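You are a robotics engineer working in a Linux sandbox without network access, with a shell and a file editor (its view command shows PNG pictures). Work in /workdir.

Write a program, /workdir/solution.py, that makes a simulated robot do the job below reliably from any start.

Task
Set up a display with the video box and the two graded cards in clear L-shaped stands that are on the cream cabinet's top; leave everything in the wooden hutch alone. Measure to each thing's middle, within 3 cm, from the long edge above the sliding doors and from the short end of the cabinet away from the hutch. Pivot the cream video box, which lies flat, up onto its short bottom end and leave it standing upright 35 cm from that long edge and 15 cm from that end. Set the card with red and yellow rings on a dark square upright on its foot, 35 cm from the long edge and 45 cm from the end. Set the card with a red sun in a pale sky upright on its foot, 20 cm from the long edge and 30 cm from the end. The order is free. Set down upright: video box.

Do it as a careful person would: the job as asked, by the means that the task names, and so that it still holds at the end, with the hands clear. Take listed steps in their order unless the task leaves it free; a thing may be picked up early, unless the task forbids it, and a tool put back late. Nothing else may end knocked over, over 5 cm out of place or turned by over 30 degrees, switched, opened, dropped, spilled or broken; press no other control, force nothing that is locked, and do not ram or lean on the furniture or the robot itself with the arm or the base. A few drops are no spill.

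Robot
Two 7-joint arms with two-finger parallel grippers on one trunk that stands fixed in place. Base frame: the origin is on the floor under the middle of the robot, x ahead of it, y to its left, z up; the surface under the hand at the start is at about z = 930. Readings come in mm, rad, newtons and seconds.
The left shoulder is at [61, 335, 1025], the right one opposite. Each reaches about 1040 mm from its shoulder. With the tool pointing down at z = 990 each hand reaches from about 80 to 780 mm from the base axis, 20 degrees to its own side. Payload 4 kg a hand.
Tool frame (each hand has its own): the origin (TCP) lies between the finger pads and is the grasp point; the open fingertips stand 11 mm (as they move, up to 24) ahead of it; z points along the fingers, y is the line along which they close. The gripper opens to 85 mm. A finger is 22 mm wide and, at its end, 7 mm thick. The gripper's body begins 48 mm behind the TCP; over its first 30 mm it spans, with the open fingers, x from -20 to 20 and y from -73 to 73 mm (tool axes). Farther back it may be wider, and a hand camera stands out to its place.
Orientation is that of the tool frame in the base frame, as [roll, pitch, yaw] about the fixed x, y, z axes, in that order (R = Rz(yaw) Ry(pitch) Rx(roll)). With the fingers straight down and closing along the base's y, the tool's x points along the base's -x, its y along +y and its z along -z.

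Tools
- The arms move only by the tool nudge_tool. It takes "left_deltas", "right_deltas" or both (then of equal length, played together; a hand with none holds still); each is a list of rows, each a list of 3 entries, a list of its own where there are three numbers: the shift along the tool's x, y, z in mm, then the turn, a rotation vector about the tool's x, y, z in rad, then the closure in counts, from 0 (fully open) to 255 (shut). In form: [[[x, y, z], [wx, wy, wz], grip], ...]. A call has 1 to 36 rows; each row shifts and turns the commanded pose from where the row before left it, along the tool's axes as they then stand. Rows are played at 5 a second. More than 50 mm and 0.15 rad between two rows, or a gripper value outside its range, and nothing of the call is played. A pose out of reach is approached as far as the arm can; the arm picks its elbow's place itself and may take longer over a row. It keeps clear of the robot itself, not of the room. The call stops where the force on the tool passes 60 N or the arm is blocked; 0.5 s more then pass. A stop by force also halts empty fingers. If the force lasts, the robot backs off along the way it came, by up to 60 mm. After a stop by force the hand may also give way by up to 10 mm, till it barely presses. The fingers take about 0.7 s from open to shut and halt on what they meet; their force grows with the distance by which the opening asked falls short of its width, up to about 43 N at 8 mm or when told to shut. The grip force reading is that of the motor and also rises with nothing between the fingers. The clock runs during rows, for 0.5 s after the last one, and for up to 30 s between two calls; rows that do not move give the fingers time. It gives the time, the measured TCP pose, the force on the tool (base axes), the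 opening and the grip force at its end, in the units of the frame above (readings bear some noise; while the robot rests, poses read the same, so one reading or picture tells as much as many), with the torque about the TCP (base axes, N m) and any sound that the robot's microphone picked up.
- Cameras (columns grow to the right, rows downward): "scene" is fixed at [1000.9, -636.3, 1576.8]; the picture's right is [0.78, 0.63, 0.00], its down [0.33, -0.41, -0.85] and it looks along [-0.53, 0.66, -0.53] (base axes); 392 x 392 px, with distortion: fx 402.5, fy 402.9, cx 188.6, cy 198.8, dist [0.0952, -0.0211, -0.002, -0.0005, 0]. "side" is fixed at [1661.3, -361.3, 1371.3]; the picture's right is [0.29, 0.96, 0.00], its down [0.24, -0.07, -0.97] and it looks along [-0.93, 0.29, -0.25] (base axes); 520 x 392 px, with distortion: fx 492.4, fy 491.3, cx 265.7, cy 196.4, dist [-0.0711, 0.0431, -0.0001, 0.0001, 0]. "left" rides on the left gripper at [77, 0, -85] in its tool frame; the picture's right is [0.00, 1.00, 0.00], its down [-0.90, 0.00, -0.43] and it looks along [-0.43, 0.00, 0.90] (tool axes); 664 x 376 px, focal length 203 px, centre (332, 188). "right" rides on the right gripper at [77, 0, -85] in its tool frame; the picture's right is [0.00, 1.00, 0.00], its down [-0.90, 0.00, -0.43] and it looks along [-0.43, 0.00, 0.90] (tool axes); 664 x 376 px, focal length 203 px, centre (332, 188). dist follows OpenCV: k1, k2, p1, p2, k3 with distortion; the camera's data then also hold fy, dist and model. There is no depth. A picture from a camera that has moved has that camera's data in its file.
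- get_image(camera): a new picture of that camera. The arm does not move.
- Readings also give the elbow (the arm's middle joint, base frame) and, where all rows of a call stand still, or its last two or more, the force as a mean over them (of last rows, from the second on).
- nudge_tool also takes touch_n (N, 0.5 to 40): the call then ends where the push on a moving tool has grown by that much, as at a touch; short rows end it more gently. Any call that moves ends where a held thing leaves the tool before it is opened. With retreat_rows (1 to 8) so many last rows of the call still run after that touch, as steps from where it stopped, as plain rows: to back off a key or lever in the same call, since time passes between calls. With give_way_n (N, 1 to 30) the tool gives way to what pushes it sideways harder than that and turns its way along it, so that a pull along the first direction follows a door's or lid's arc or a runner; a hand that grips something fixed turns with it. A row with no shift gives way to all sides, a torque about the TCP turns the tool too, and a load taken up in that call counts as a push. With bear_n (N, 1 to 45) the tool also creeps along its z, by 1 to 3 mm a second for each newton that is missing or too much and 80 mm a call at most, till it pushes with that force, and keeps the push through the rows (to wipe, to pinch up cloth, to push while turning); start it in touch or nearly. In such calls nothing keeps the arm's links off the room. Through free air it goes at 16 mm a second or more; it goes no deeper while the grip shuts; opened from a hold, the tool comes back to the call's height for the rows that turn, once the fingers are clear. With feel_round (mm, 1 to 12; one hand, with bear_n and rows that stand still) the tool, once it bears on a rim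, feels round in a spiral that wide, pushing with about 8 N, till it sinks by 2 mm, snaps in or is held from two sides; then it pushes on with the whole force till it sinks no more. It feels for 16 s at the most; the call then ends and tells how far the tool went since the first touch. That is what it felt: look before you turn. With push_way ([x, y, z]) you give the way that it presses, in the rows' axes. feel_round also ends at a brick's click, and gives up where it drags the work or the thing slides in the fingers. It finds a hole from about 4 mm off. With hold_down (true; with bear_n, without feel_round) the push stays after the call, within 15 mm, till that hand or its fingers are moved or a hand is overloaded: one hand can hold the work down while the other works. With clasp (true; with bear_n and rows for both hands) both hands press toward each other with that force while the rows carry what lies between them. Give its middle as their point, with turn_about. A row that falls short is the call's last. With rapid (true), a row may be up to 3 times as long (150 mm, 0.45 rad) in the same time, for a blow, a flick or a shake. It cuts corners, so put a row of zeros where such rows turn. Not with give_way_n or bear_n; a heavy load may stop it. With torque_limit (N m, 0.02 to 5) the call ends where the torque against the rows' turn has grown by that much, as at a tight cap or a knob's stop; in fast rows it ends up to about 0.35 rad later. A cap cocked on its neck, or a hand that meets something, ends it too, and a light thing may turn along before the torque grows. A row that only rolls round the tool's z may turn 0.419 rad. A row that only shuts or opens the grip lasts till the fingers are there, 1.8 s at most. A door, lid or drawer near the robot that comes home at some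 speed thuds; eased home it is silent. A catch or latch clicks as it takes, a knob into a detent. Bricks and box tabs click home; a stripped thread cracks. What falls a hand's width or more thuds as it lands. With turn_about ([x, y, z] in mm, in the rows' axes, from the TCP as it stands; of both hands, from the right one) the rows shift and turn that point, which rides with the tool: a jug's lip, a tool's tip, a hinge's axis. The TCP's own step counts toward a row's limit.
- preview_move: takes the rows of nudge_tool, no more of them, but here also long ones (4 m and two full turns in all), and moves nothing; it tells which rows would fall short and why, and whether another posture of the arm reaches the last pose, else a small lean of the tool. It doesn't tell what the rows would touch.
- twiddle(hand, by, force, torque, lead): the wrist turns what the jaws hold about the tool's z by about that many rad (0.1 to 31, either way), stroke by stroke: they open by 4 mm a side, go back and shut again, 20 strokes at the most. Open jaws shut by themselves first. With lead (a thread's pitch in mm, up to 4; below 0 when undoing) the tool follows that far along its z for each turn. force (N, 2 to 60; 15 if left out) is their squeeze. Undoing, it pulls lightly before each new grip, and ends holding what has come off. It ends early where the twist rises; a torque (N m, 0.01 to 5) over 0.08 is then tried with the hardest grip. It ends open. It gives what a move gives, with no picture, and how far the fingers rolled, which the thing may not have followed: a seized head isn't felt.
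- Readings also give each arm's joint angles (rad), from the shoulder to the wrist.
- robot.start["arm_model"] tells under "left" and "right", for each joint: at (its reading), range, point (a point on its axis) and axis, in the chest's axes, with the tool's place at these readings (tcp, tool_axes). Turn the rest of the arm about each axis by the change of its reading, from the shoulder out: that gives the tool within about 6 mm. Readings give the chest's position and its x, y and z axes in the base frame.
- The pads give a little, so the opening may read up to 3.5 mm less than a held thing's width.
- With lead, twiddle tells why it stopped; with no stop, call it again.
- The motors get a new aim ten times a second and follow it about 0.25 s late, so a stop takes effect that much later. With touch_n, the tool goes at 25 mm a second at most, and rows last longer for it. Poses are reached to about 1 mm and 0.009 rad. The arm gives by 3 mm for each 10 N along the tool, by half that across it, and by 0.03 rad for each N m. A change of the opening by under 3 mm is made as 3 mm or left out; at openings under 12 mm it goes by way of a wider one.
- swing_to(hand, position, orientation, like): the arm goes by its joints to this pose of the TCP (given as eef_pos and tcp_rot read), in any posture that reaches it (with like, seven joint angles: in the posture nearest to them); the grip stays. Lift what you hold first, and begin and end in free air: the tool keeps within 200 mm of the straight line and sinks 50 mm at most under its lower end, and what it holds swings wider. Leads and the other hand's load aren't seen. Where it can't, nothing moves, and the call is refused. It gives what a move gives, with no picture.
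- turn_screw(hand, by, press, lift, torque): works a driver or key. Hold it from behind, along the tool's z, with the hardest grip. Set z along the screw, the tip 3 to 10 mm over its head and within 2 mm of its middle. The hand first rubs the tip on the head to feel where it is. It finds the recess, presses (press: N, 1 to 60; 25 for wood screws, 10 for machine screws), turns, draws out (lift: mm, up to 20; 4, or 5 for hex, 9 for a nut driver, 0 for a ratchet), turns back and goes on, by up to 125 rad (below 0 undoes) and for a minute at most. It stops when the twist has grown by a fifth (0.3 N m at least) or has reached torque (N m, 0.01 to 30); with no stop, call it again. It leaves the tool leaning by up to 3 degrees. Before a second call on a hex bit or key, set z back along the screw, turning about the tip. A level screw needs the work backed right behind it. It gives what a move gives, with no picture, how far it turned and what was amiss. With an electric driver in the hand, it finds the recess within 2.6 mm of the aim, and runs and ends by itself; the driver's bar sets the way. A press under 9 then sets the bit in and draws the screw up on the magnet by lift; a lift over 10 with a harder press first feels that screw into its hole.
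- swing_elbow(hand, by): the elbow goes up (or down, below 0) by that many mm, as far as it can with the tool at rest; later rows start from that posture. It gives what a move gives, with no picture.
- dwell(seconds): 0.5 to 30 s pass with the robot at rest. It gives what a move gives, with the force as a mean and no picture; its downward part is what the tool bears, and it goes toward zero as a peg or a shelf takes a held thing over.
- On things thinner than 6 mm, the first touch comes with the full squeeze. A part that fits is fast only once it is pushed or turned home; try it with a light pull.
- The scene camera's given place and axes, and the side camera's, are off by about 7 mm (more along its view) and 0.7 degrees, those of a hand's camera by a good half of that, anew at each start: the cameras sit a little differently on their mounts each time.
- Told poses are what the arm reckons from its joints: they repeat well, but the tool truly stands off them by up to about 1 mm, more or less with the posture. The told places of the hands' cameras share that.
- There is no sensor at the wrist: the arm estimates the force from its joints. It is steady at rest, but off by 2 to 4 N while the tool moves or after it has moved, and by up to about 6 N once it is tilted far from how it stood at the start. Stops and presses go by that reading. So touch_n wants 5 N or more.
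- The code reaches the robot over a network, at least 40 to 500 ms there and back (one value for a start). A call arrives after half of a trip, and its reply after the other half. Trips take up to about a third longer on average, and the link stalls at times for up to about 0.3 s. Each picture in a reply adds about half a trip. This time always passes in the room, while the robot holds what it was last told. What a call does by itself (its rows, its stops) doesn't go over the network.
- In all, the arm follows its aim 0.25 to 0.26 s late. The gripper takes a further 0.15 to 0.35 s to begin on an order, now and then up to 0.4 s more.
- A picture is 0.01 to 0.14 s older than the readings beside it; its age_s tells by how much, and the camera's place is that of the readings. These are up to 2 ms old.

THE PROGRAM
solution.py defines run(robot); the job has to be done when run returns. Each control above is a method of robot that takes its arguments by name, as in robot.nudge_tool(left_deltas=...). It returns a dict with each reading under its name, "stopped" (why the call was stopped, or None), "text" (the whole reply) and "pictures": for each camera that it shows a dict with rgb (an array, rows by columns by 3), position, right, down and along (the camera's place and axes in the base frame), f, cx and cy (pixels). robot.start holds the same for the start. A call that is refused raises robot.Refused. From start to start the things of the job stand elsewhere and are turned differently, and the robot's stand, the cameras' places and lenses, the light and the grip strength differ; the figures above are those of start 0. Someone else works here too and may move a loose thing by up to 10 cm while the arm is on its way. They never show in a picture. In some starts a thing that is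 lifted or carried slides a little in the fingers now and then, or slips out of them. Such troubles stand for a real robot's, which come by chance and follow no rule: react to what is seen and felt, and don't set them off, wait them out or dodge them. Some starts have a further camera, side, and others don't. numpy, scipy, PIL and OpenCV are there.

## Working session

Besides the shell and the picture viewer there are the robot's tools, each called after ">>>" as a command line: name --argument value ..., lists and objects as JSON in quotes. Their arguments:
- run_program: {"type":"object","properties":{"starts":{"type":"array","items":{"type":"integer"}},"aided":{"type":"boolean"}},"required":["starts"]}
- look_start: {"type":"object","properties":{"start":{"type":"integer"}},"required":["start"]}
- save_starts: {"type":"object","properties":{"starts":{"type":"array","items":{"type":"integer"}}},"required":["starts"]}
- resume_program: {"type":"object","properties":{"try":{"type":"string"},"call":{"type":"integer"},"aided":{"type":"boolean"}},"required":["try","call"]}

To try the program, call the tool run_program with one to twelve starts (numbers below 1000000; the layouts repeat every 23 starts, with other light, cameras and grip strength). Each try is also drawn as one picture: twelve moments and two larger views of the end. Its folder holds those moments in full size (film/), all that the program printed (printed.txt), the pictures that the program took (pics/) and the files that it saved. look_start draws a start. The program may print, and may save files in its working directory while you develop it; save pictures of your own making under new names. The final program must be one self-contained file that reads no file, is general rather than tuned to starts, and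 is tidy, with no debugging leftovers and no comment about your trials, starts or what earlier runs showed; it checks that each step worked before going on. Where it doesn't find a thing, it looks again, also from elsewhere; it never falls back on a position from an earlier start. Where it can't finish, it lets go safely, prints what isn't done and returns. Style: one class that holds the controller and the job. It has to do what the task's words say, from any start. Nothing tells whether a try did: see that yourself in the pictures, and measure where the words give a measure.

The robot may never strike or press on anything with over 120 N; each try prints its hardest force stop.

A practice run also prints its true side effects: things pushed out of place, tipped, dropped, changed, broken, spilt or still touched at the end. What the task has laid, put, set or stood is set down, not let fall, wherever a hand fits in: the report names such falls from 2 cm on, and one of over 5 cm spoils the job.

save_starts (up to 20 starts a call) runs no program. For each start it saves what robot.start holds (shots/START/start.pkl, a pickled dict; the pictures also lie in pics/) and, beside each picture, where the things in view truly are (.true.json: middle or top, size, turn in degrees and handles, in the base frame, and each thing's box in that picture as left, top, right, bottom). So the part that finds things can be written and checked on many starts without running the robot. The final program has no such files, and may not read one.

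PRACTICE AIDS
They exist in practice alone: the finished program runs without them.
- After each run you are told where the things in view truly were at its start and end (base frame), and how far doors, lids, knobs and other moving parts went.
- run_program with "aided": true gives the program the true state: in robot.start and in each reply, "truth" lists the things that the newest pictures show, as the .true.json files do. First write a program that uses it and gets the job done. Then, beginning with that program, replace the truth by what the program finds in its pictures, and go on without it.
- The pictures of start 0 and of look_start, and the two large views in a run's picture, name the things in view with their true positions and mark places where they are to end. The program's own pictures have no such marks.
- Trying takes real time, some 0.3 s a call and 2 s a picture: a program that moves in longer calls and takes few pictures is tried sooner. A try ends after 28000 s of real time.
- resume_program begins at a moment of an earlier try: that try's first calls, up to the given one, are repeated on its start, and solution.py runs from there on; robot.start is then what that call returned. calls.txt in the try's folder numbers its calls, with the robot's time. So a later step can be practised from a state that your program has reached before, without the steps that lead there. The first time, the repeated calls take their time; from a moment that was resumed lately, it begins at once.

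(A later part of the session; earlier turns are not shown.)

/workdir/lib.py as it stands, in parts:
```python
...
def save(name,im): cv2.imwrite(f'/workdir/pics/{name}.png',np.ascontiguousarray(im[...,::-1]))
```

>>> run_program --starts '[524,525,526,527,528,529,530,531,532,533,534,535]'

```text
start 524: the program ran to its end; ended at 509 s after 189 calls; force stops 0; side effects: none; picture: runs/026_start524/film.png
truly, at the start (base frame, mm): video box middle [410.0, -170.0, 943.0], turned -90.0 degrees; cream cabinet top top [625.0, -70.0, 930.0], turned -90.0 degrees; graded trading card middle [522.0, 172.0, 999.0], turned 12.0 degrees; graded trading card middle [834.0, -23.0, 999.0], turned 129.0 degrees; paperback book middle [488.0, 423.0, 1064.0], turned 0.0 degrees; paperback book middle [493.0, 446.0, 1064.0], turned 0.0 degrees; paperback book middle [492.0, 469.0, 1064.0], turned 0.0 degrees; paperback book middle [486.0, 493.0, 1064.0], turned 0.0 degrees; compact disc case middle [510.0, 500.0, 1280.0], turned -91.0 degrees; paperback book middle [489.0, 518.0, 1064.0], turned 0.0 degrees; compact disc case middle [510.0, 500.0, 1291.0], turned -87.0 degrees; compact disc case middle [510.0, 500.0, 1301.0], turned -92.0 degrees; compact disc case middle [510.0, 500.0, 1311.0], turned -93.0 degrees; paperback book middle [487.0, 541.0, 1064.0], turned 0.0 degrees
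truly, at the end (base frame, mm): video box middle [698.0, -196.0, 1025.0], turned -49.0 degrees; cream cabinet top top [625.0, -70.0, 930.0], turned -90.0 degrees; graded trading card middle [699.0, 101.0, 999.0], turned 13.0 degrees; graded trading card middle [548.0, -53.0, 999.0], turned 129.0 degrees; compact disc case middle [510.0, 500.0, 1301.0], turned -92.0 degrees; compact disc case middle [510.0, 500.0, 1291.0], turned -87.0 degrees; compact disc case middle [510.0, 500.0, 1311.0], turned -93.0 degrees; compact disc case middle [510.0, 500.0, 1280.0], turned -91.0 degrees; paperback book middle [488.0, 423.0, 1064.0], turned 0.0 degrees; paperback book middle [493.0, 446.0, 1064.0], turned 0.0 degrees; paperback book middle [492.0, 469.0, 1064.0], turned 0.0 degrees; paperback book middle [486.0, 493.0, 1064.0], turned 0.0 degrees; paperback book middle [489.0, 518.0, 1064.0], turned 0.0 degrees; paperback book middle [487.0, 541.0, 1064.0], turned 0.0 degrees; paperback book middle [490.0, 566.0, 1064.0], turned 0.0 degrees

start 525: the program ran to its end; ended at 380 s after 141 calls; force stops 0; side effects: none; picture: runs/026_start525/film.png
truly, at the start (base frame, mm): video box middle [360.0, -120.0, 943.0], turned -90.0 degrees; cream cabinet top top [575.0, -20.0, 930.0], turned -90.0 degrees; graded trading card middle [535.0, 110.0, 999.0], turned -10.0 degrees; graded trading card middle [598.0, -25.0, 999.0], turned -72.0 degrees; paperback book middle [438.0, 473.0, 1064.0], turned 0.0 degrees; paperback book middle [443.0, 496.0, 1064.0], turned 0.0 degrees; paperback book middle [442.0, 519.0, 1064.0], turned 0.0 degrees; paperback book middle [436.0, 543.0, 1064.0], turned 0.0 degrees; trinket box middle [800.0,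 218.0, 960.0], turned 0.0 degrees; paperback book middle [439.0, 568.0, 1064.0], turned 0.0 degrees; compact disc case middle [460.0, 550.0, 1280.0], turned -91.0 degrees; compact disc case middle [460.0, 550.0, 1291.0], turned -87.0 degrees; compact disc case middle [460.0, 550.0, 1301.0], turned -92.0 degrees; compact disc case middle [460.0, 550.0, 1311.0], turned -93.0 degrees; paperback book middle [437.0, 591.0, 1064.0], turned 0.0 degrees
truly, at the end (base frame, mm): video box middle [649.0, -147.0, 1025.0], turned -30.0 degrees; cream cabinet top top [575.0, -20.0, 930.0], turned -90.0 degrees; graded trading card middle [649.0, 155.0, 999.0], turned -10.0 degrees; graded trading card middle [500.0, 4.0, 999.0], turned -72.0 degrees; compact disc case middle [460.0, 550.0, 1301.0], turned -92.0 degrees; compact disc case middle [460.0, 550.0, 1291.0], turned -87.0 degrees; compact disc case middle [460.0, 550.0, 1311.0], turned -93.0 degrees; compact disc case middle [460.0, 550.0, 1280.0], turned -91.0 degrees; paperback book middle [438.0, 473.0, 1064.0], turned 0.0 degrees; paperback book middle [443.0, 496.0, 1064.0], turned 0.0 degrees; paperback book middle [442.0, 519.0, 1064.0], turned 0.0 degrees; paperback book middle [436.0, 543.0, 1064.0], turned 0.0 degrees; paperback book middle [439.0, 568.0, 1064.0], turned 0.0 degrees; paperback book middle [437.0, 591.0, 1064.0], turned 0.0 degrees

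start 526: the program ran to its end; ended at 728 s after 256 calls; force stops 0; side effects: none; picture: runs/026_start526/film.png
truly, at the start (base frame, mm): video box middle [360.0, -120.0, 943.0], turned -90.0 degrees; cream cabinet top top [575.0, -20.0, 930.0], turned -90.0 degrees; graded trading card middle [544.0, 120.0, 999.0], turned 145.0 degrees; graded trading card middle [704.0, 11.0, 999.0], turned -159.0 degrees; paperback book middle [438.0, 473.0, 1064.0], turned 0.0 degrees; paperback book middle [443.0, 496.0, 1064.0], turned 0.0 degrees; paperback book middle [442.0, 519.0, 1064.0], turned 0.0 degrees; paperback book middle [436.0, 543.0, 1064.0], turned 0.0 degrees; compact disc case middle [460.0, 550.0, 1280.0], turned -91.0 degrees; compact disc case middle [460.0, 550.0, 1291.0], turned -87.0 degrees; compact disc case middle [460.0, 550.0, 1301.0], turned -92.0 degrees; compact disc case middle [460.0, 550.0, 1311.0], turned -93.0 degrees; paperback book middle [439.0, 568.0, 1064.0], turned 0.0 degrees; paperback book middle [437.0, 591.0, 1064.0], turned 0.0 degrees
truly, at the end (base frame, mm): video box middle [653.0, -160.0, 1025.0], turned -28.0 degrees; cream cabinet top top [575.0, -20.0, 930.0], turned -90.0 degrees; graded trading card middle [653.0, 157.0, 999.0], turned 148.0 degrees; graded trading card middle [508.0, 8.0, 999.0], turned 176.0 degrees; compact disc case middle [460.0, 550.0, 1301.0], turned -92.0 degrees; compact disc case middle [460.0, 550.0, 1291.0], turned -87.0 degrees; compact disc case middle [460.0, 550.0, 1311.0], turned -93.0 degrees; compact disc case middle [460.0, 550.0, 1280.0], turned -91.0 degrees; paperback book middle [438.0, 473.0, 1064.0], turned 0.0 degrees; paperback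 book middle [443.0, 496.0, 1064.0], turned 0.0 degrees; paperback book middle [442.0, 519.0, 1064.0], turned 0.0 degrees; paperback book middle [436.0, 543.0, 1064.0], turned 0.0 degrees; paperback book middle [439.0, 568.0, 1064.0], turned 0.0 degrees; paperback book middle [437.0, 591.0, 1064.0], turned 0.0 degrees

start 527: the program ran to its end; ended at 389 s after 144 calls; force stops 0; side effects: none; picture: runs/026_start527/film.png
truly, at the start (base frame, mm): video box middle [360.0, -120.0, 943.0], turned -90.0 degrees; cream cabinet top top [575.0, -20.0, 930.0], turned -90.0 degrees; graded trading card middle [521.0, 91.0, 999.0], turned 33.0 degrees; graded trading card middle [721.0, 9.0, 999.0], turned -63.0 degrees; paperback book middle [438.0, 473.0, 1064.0], turned 0.0 degrees; paperback book middle [443.0, 496.0, 1064.0], turned 0.0 degrees; paperback book middle [442.0, 519.0, 1064.0], turned 0.0 degrees; paperback book middle [436.0, 543.0, 1064.0], turned 0.0 degrees
truly, at the end (base frame, mm): video box middle [648.0, -152.0, 1025.0], turned -31.0 degrees; cream cabinet top top [575.0, -20.0, 930.0], turned -90.0 degrees; graded trading card middle [648.0, 149.0, 999.0], turned 33.0 degrees; graded trading card middle [496.0, 2.0, 999.0], turned -43.0 degrees; compact disc case middle [460.0, 550.0, 1301.0], turned -92.0 degrees; compact disc case middle [460.0, 550.0, 1291.0], turned -87.0 degrees; compact disc case middle [460.0, 550.0, 1311.0], turned -93.0 degrees; compact disc case middle [460.0, 550.0, 1280.0], turned -91.0 degrees; paperback book middle [438.0, 473.0, 1064.0], turned 0.0 degrees; paperback book middle [443.0, 496.0, 1064.0], turned 0.0 degrees; paperback book middle [442.0, 519.0, 1064.0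], turned 0.0 degrees; paperback book middle [436.0, 543.0, 1064.0], turned 0.0 degrees; paperback book middle [439.0, 568.0, 1064.0], turned 0.0 degrees; paperback book middle [437.0, 591.0, 1064.0], turned 0.0 degrees

start 528: the program ran to its end; ended at 516 s after 191 calls; force stops 0; side effects: none; picture: runs/026_start528/film.png
truly, at the start (base frame, mm): video box middle [360.0, -170.0, 943.0], turned -90.0 degrees; cream cabinet top top [575.0, -70.0, 930.0], turned -90.0 degrees; graded trading card middle [415.0, 75.0, 999.0], turned -44.0 degrees; graded trading card middle [621.0, -39.0, 999.0], turned 49.0 degrees; paperback book middle [438.0, 423.0, 1064.0], turned 0.0 degrees; paperback book middle [443.0, 446.0, 1064.0], turned 0.0 degrees; paperback book middle [442.0, 469.0, 1064.0], turned 0.0 degrees; compact disc case middle [460.0, 500.0, 1280.0], turned -91.0 degrees; compact disc case middle [460.0, 500.0, 1291.0], turned -87.0 degrees; paperback book middle [436.0, 493.0, 1064.0], turned 0.0 degrees; compact disc case middle [460.0, 500.0, 1301.0], turned -92.0 degrees; compact disc case middle [460.0, 500.0, 1311.0], turned -93.0 degrees
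truly, at the end (base frame, mm): video box middle [647.0, -194.0, 1025.0], turned -131.0 degrees; cream cabinet top top [575.0, -70.0, 930.0], turned -90.0 degrees; graded trading card middle [646.0, 104.0, 999.0], turned -29.0 degrees; graded trading card middle [498.0, -46.0, 999.0], turned 53.0 degrees; compact disc case middle [460.0, 500.0, 1301.0], turned -92.0 degrees; compact disc case middle [460.0, 500.0, 1291.0], turned -87.0 degrees; compact disc case middle [460.0, 500.0, 1311.0], turned -93.0 degrees; compact disc case middle [460.0, 500.0, 1280.0], turned -91.0 degrees; paperback book middle [438.0, 423.0, 1064.0], turned 0.0 degrees; paperback book middle [443.0, 446.0, 1064.0], turned 0.0 degrees; paperback book middle [442.0, 469.0, 1064.0], turned 0.0 degrees; paperback book middle [436.0, 493.0, 1064.0], turned 0.0 degrees; paperback book middle [439.0, 518.0, 1064.0], turned 0.0 degrees; paperback book middle [437.0, 541.0, 1064.0], turned 0.0 degrees; paperback book middle [440.0, 566.0, 1064.0], turned 0.0 degrees; paperback book middle [442.0, 589.0, 1064.0], turned 0.0 degrees

start 529: the program ran to its end; ended at 513 s after 193 calls; force stops 0; side effects: none; picture: runs/026_start529/film.png
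truly, at the start (base frame, mm): video box middle [360.0, -170.0, 943.0], turned -90.0 degrees; cream cabinet top top [575.0, -70.0, 930.0], turned -90.0 degrees; graded trading card middle [339.0, 73.0, 999.0], turned 85.0 degrees; graded trading card middle [739.0, -44.0, 999.0], turned 163.0 degrees; paperback book middle [438.0, 423.0, 1064.0], turned 0.0 degrees; paperback book middle [443.0, 446.0, 1064.0], turned 0.0 degrees; paperback book middle [442.0, 469.0, 1064.0], turned 0.0 degrees; paperback book middle [436.0, 493.0, 1064.0], turned 0.0 degrees; compact disc case middle [460.0, 500.0, 1280.0], turned -91.0 degrees; compact disc case middle [460.0, 500.0, 1291.0], turned -87.0 degrees; compact disc case middle [460.0, 500.0, 1301.0], turned -92.0 degrees; compact disc case middle [460.0, 500.0, 1311.0], turned -93.0 degrees; paperback book middle [439.0, 518.0, 1064.0], turned 0.0 degrees; paperback book middle [437.0, 541.0, 1064.0], turned 0.0 degrees
truly, at the end (base frame, mm): video box middle [649.0, -195.0, 1025.0], turned -130.0 degrees; cream cabinet top top [575.0, -70.0, 930.0], turned -90.0 degrees; graded trading card middle [653.0, 103.0, 999.0], turned 91.0 degrees; graded trading card middle [502.0, -47.0, 999.0], turned 163.0 degrees; compact disc case middle [460.0, 500.0, 1301.0], turned -92.0 degrees; compact disc case middle [460.0, 500.0, 1291.0], turned -87.0 degrees; compact disc case middle [460.0, 500.0, 1311.0], turned -93.0 degrees; compact disc case middle [460.0, 500.0, 1280.0], turned -91.0 degrees; paperback book middle [438.0, 423.0, 1064.0], turned 0.0 degrees; paperback book middle [443.0, 446.0, 1064.0], turned 0.0 degrees; paperback book middle [442.0, 469.0, 1064.0], turned 0.0 degrees; paperback book middle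 [436.0, 493.0, 1064.0], turned 0.0 degrees; paperback book middle [439.0, 518.0, 1064.0], turned 0.0 degrees; paperback book middle [437.0, 541.0, 1064.0], turned 0.0 degrees; paperback book middle [440.0, 566.0, 1064.0], turned 0.0 degrees; paperback book middle [442.0, 589.0, 1064.0], turned 0.0 degrees

start 530: the program ran to its end; ended at 499 s after 191 calls; force stops 0; side effects: none; picture: runs/026_start530/film.png
truly, at the start (base frame, mm): video box middle [410.0, -120.0, 943.0], turned -90.0 degrees; cream cabinet top top [625.0, -20.0, 930.0], turned -90.0 degrees; graded trading card middle [405.0, 167.0, 999.0], turned 5.0 degrees; graded trading card middle [712.0, 26.0, 999.0], turned -124.0 degrees; paperback book middle [488.0, 473.0, 1064.0], turned 0.0 degrees; paperback book middle [493.0, 496.0, 1064.0], turned 0.0 degrees; paperback book middle [492.0, 519.0, 1064.0], turned 0.0 degrees
truly, at the end (base frame, mm): video box middle [706.0, -146.0, 1025.0], turned -30.0 degrees; cream cabinet top top [625.0, -20.0, 930.0], turned -90.0 degrees; graded trading card middle [704.0, 157.0, 999.0], turned 25.0 degrees; graded trading card middle [552.0, 7.0, 999.0], turned -146.0 degrees; compact disc case middle [510.0, 550.0, 1301.0], turned -92.0 degrees; compact disc case middle [510.0, 550.0, 1291.0], turned -87.0 degrees; compact disc case middle [510.0, 550.0, 1311.0], turned -93.0 degrees; compact disc case middle [510.0, 550.0, 1280.0], turned -91.0 degrees; paperback book middle [488.0, 473.0, 1064.0], turned 0.0 degrees; paperback book middle [493.0, 496.0, 1064.0], turned 0.0 degrees; paperback book middle [492.0, 519.0, 1064.0], turned 0.0 degrees; paperback book middle [486.0, 543.0, 1064.0], turned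 0.0 degrees; paperback book middle [489.0, 568.0, 1064.0], turned 0.0 degrees

start 531: the program ran to its end; ended at 615 s after 242 calls; force stops 0; side effects: none; picture: runs/026_start531/film.png
truly, at the start (base frame, mm): video box middle [360.0, -170.0, 943.0], turned -90.0 degrees; cream cabinet top top [575.0, -70.0, 930.0], turned -90.0 degrees; graded trading card middle [343.0, 141.0, 999.0], turned -90.0 degrees; graded trading card middle [771.0, -39.0, 999.0], turned 144.0 degrees; paperback book middle [438.0, 423.0, 1064.0], turned 0.0 degrees; paperback book middle [443.0, 446.0, 1064.0], turned 0.0 degrees; paperback book middle [442.0, 469.0, 1064.0], turned 0.0 degrees; paperback book middle [436.0, 493.0, 1064.0], turned 0.0 degrees; compact disc case middle [460.0, 500.0, 1280.0], turned -91.0 degrees; compact disc case middle [460.0, 500.0, 1291.0], turned -87.0 degrees; compact disc case middle [460.0, 500.0, 1301.0], turned -92.0 degrees; compact disc case middle [460.0, 500.0, 1311.0], turned -93.0 degrees; paperback book middle [437.0, 541.0, 1064.0], turned 0.0 degrees; paperback book middle [440.0, 566.0, 1064.0], turned 0.0 degrees; paperback book middle [442.0, 589.0, 1064.0], turned 0.0 degrees
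truly, at the end (base frame, mm): video box middle [641.0, -199.0, 1025.0], turned -27.0 degrees; cream cabinet top top [575.0, -70.0, 930.0], turned -90.0 degrees; graded trading card middle [647.0, 98.0, 999.0], turned -111.0 degrees; graded trading card middle [501.0, -51.0, 999.0], turned 147.0 degrees; compact disc case middle [460.0, 500.0, 1301.0], turned -92.0 degrees; compact disc case middle [460.0, 500.0, 1291.0], turned -87.0 degrees; compact disc case middle [460.0, 500.0, 1311.0], turned -93.0 degrees; compact disc case middle [460.0, 500.0, 1280.0], turned -91.0 degrees; paperback book middle [438.0, 423.0, 1064.0], turned 0.0 degrees; paperback book middle [443.0, 446.0, 1064.0], turned 0.0 degrees; paperback book middle [442.0, 469.0, 1064.0], turned 0.0 degrees; paperback book middle [436.0, 493.0, 1064.0], turned 0.0 degrees; paperback book middle [439.0, 518.0, 1064.0], turned 0.0 degrees; paperback book middle [437.0, 541.0, 1064.0], turned 0.0 degrees; paperback book middle [440.0, 566.0, 1064.0], turned 0.0 degrees; paperback book middle [442.0, 589.0, 1064.0], turned 0.0 degrees

start 532: the program ran to its end; ended at 550 s after 187 calls; force stops 0; side effects: none; picture: runs/026_start532/film.png
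truly, at the start (base frame, mm): video box middle [360.0, -120.0, 943.0], turned -90.0 degrees; cream cabinet top top [575.0, -20.0, 930.0], turned -90.0 degrees; graded trading card middle [382.0, 129.0, 999.0], turned 157.0 degrees; graded trading card middle [769.0, 225.0, 999.0], turned -47.0 degrees; paperback book middle [438.0, 473.0, 1064.0], turned 0.0 degrees; paperback book middle [443.0, 496.0, 1064.0], turned 0.0 degrees; paperback book middle [442.0, 519.0, 1064.0], turned 0.0 degrees; paperback book middle [436.0, 543.0, 1064.0], turned 0.0 degrees; compact disc case middle [460.0, 550.0, 1280.0], turned -91.0 degrees; compact disc case middle [460.0, 550.0, 1291.0], turned -87.0 degrees; paperback book middle [439.0, 568.0, 1064.0], turned 0.0 degrees; compact disc case middle [460.0, 550.0, 1301.0], turned -92.0 degrees; compact disc case middle [460.0, 550.0, 1311.0], turned -93.0 degrees; paperback book middle [437.0, 591.0, 1064.0], turned 0.0 degrees; paperback book middle [440.0, 616.0, 1064.0], turned 0.0 degrees
truly, at the end (base frame, mm): video box middle [644.0, -146.0, 1025.0], turned -30.0 degrees; cream cabinet top top [575.0, -20.0, 930.0], turned -90.0 degrees; graded trading card middle [642.0, 143.0, 999.0], turned 155.0 degrees; graded trading card middle [507.0, -7.0, 999.0], turned 1.0 degrees; compact disc case middle [460.0, 550.0, 1301.0], turned -92.0 degrees; compact disc case middle [460.0, 550.0, 1291.0], turned -87.0 degrees; compact disc case middle [460.0, 550.0, 1311.0], turned -93.0 degrees; compact disc case middle [460.0, 550.0, 1280.0], turned -91.0 degrees; paperback book middle [438.0, 473.0, 1064.0], turned 0.0 degrees; paperback book middle [443.0, 496.0, 1064.0], turned 0.0 degrees; paperback book middle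 [442.0, 519.0, 1064.0], turned 0.0 degrees; paperback book middle [436.0, 543.0, 1064.0], turned 0.0 degrees; paperback book middle [439.0, 568.0, 1064.0], turned 0.0 degrees; paperback book middle [437.0, 591.0, 1064.0], turned 0.0 degrees

start 533: the program ran to its end; ended at 379 s after 136 calls; force stops 0; side effects: none; picture: runs/026_start533/film.png
truly, at the start (base frame, mm): video box middle [360.0, -170.0, 943.0], turned -90.0 degrees; cream cabinet top top [575.0, -70.0, 930.0], turned -90.0 degrees; graded trading card middle [435.0, 112.0, 999.0], turned 114.0 degrees; graded trading card middle [812.0, 68.0, 999.0], turned 170.0 degrees; paperback book middle [442.0, 469.0, 1064.0], turned 0.0 degrees; paperback book middle [436.0, 493.0, 1064.0], turned 0.0 degrees; paperback book middle [439.0, 518.0, 1064.0], turned 0.0 degrees; compact disc case middle [460.0, 500.0, 1280.0], turned -91.0 degrees; compact disc case middle [460.0, 500.0, 1291.0], turned -87.0 degrees; compact disc case middle [460.0, 500.0, 1301.0], turned -92.0 degrees; compact disc case middle [460.0, 500.0, 1311.0], turned -93.0 degrees; paperback book middle [437.0, 541.0, 1064.0], turned 0.0 degrees; trinket box middle [800.0, 301.0, 960.0], turned 0.0 degrees; paperback book middle [440.0, 566.0, 1064.0], turned 0.0 degrees
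truly, at the end (base frame, mm): video box middle [651.0, -193.0, 1025.0], turned -51.0 degrees; cream cabinet top top [575.0, -70.0, 930.0], turned -90.0 degrees; graded trading card middle [648.0, 107.0, 999.0], turned 113.0 degrees; graded trading card middle [490.0, -34.0, 999.0], turned 150.0 degrees; compact disc case middle [460.0, 500.0, 1301.0], turned -92.0 degrees; compact disc case middle [460.0, 500.0, 1291.0], turned -87.0 degrees; compact disc case middle [460.0, 500.0, 1311.0], turned -93.0 degrees; compact disc case middle [460.0, 500.0, 1280.0], turned -91.0 degrees; paperback book middle [442.0, 469.0, 1064.0], turned 0.0 degrees; paperback book middle [436.0, 493.0, 1064.0], turned 0.0 degrees; paperback book middle [439.0, 518.0, 1064.0], turned 0.0 degrees; paperback book middle [437.0, 541.0, 1064.0], turned 0.0 degrees; paperback book middle [440.0, 566.0, 1064.0], turned 0.0 degrees; paperback book middle [442.0, 589.0, 1064.0], turned 0.0 degrees

start 534: the program ran to its end; ended at 359 s after 147 calls; force stops 0; side effects: none; picture: runs/026_start534/film.png
truly, at the start (base frame, mm): video box middle [410.0, -170.0, 943.0], turned -90.0 degrees; cream cabinet top top [625.0, -70.0, 930.0], turned -90.0 degrees; graded trading card middle [486.0, 95.0, 999.0], turned -90.0 degrees; graded trading card middle [828.0, -27.0, 999.0], turned 13.0 degrees; paperback book middle [488.0, 423.0, 1064.0], turned 0.0 degrees; paperback book middle [493.0, 446.0, 1064.0], turned 0.0 degrees; paperback book middle [492.0, 469.0, 1064.0], turned 0.0 degrees; paperback book middle [486.0, 493.0, 1064.0], turned 0.0 degrees; compact disc case middle [510.0, 500.0, 1280.0], turned -91.0 degrees; compact disc case middle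 [510.0, 500.0, 1291.0], turned -87.0 degrees; compact disc case middle [510.0, 500.0, 1301.0], turned -92.0 degrees; compact disc case middle [510.0, 500.0, 1311.0], turned -93.0 degrees
truly, at the end (base frame, mm): video box middle [701.0, -199.0, 1025.0], turned -30.0 degrees; cream cabinet top top [625.0, -70.0, 930.0], turned -90.0 degrees; graded trading card middle [703.0, 106.0, 999.0], turned -129.0 degrees; graded trading card middle [545.0, -51.0, 999.0], turned 9.0 degrees; compact disc case middle [510.0, 500.0, 1301.0], turned -92.0 degrees; compact disc case middle [510.0, 500.0, 1291.0], turned -87.0 degrees; compact disc case middle [510.0, 500.0, 1311.0], turned -93.0 degrees; compact disc case middle [510.0, 500.0, 1280.0], turned -91.0 degrees; paperback book middle [488.0, 423.0, 1064.0], turned 0.0 degrees; paperback book middle [493.0, 446.0, 1064.0], turned 0.0 degrees; paperback book middle [492.0, 469.0, 1064.0], turned 0.0 degrees; paperback book middle [486.0, 493.0, 1064.0], turned 0.0 degrees; paperback book middle [489.0, 518.0, 1064.0], turned 0.0 degrees; paperback book middle [487.0, 541.0, 1064.0], turned 0.0 degrees; paperback book middle [490.0, 566.0, 1064.0], turned 0.0 degrees

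start 535: the program ran to its end; ended at 483 s after 170 calls; force stops 0; side effects: none; picture: runs/026_start535/film.png
truly, at the start (base frame, mm): video box middle [460.0, -70.0, 943.0], turned -90.0 degrees; cream cabinet top top [675.0, 30.0, 930.0], turned -90.0 degrees; graded trading card middle [619.0, 212.0, 999.0], turned -87.0 degrees; graded trading card middle [856.0, 265.0, 999.0], turned -72.0 degrees; paperback book middle [538.0, 523.0, 1064.0], turned 0.0 degrees; paperback book middle [543.0, 546.0, 1064.0], turned 0.0 degrees; paperback book middle [542.0, 569.0, 1064.0], turned 0.0 degrees; paperback book middle [536.0, 593.0, 1064.0], turned 0.0 degrees; paperback book middle [539.0, 618.0, 1064.0], turned 0.0 degrees; compact disc case middle [560.0, 600.0, 1280.0], turned -91.0 degrees; compact disc case middle [560.0, 600.0, 1291.0], turned -87.0 degrees; compact disc case middle [560.0, 600.0, 1301.0], turned -92.0 degrees; paperback book middle [537.0, 641.0, 1064.0], turned 0.0 degrees; compact disc case middle [560.0, 600.0, 1311.0], turned -93.0 degrees
truly, at the end (base frame, mm): video box middle [754.0, -94.0, 1025.0], turned -9.0 degrees; cream cabinet top top [675.0, 30.0, 930.0], turned -90.0 degrees; graded trading card middle [743.0, 204.0, 999.0], turned -134.0 degrees; graded trading card middle [601.0, 63.0, 999.0], turned -136.0 degrees; paperback book middle [538.0, 523.0, 1064.0], turned 0.0 degrees
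```

```bash
cd /workdir && cat runs/026_*/printed.txt | wc -c; cmp solution.py runs/026_start535/solution.py && echo same; ls runs/026_start533/film; python - <<'E'
from PIL import Image, ImageDraw
import glob
runs=sorted(glob.glob('/workdir/runs/026_*'))
W=Image.new('RGB',(4*392,3*392))
for i,r in enumerate(runs):
    fs=sorted(glob.glob(r+'/film/*.png')+glob.glob(r+'/film/*.jpg'))
    sc=[f for f in fs if Image.open(f).size[0]==Image.open(f).size[1]]
    im=Image.open((sc or fs)[-1]).convert('RGB').resize((392,392))
    ImageDraw.Draw(im).text((4,4),r[-3:]+' '+(sc or fs)[-1].split('/')[-1],fill=(255,255,0))
    W.paste(im,(392*(i%4),392*(i//4)))
W.save('/workdir/ends_026.png')
E
```

```text
0
same
00_0s.png
01_20s.png
02_39s.png
03_58s.png
04_77s.png
05_127s.png
06_157s.png
07_191s.png
08_230s.png
09_269s.png
10_317s.png
11_379s.png
```

View /workdir/ends_026.png

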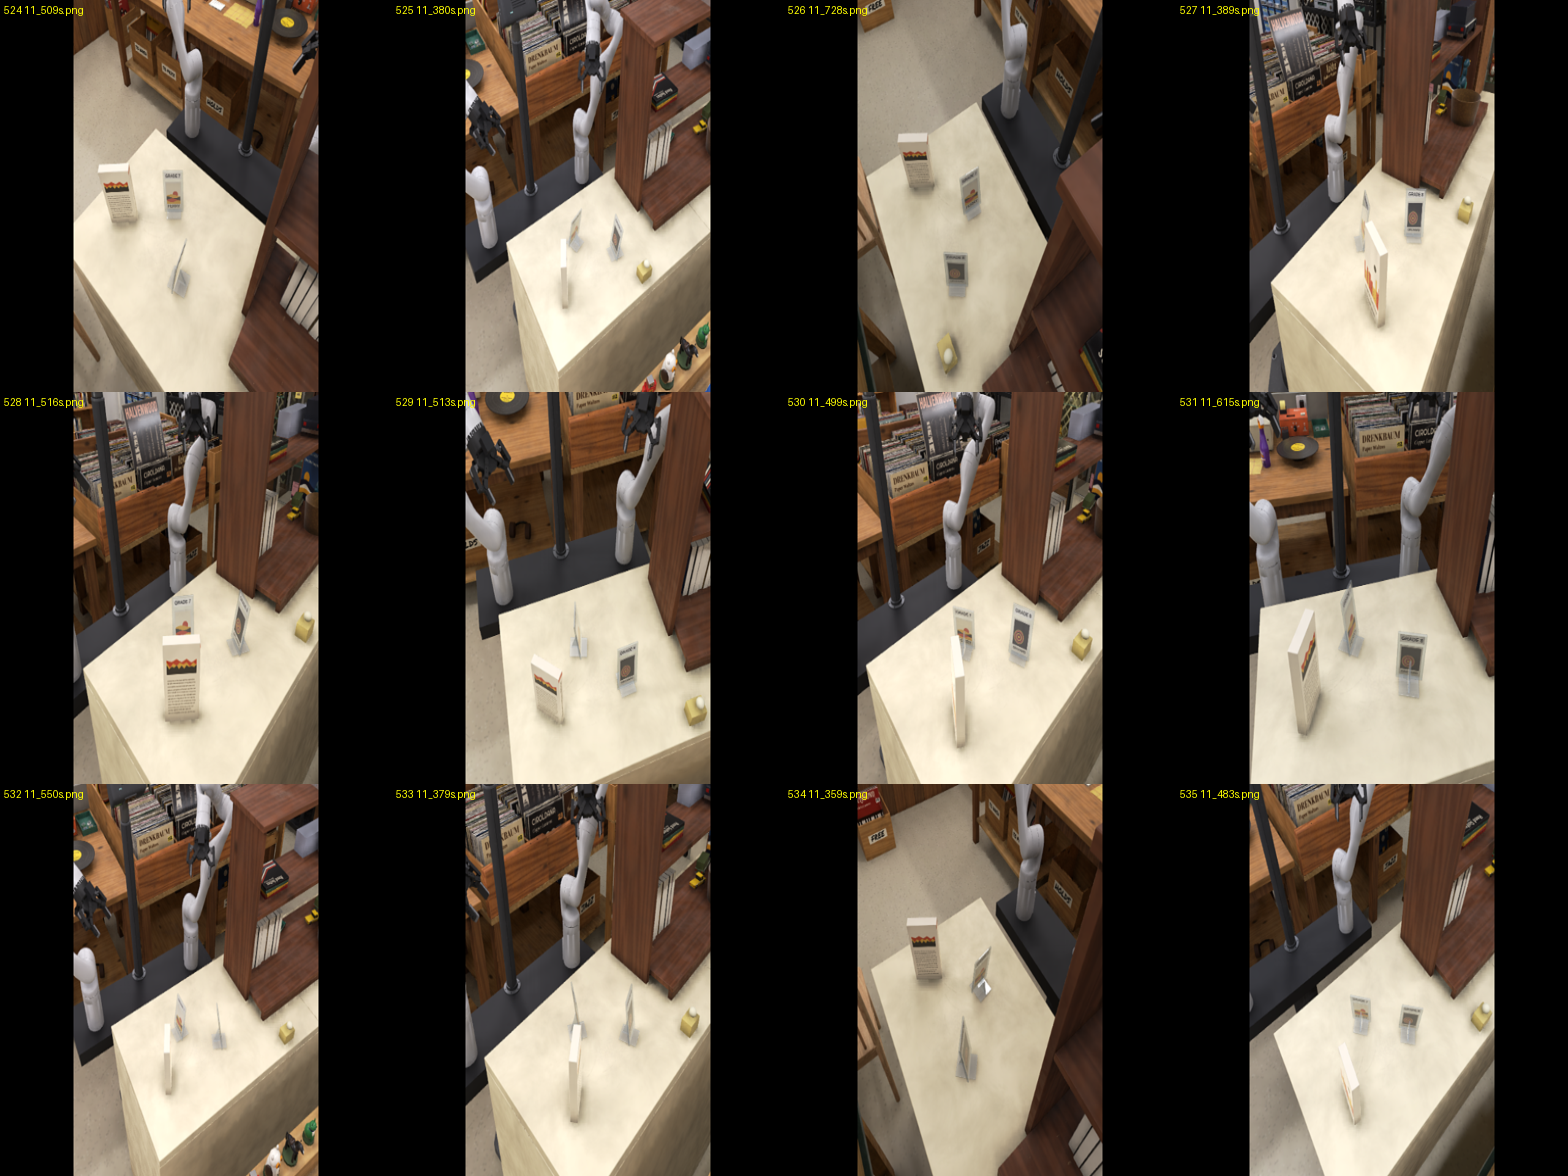

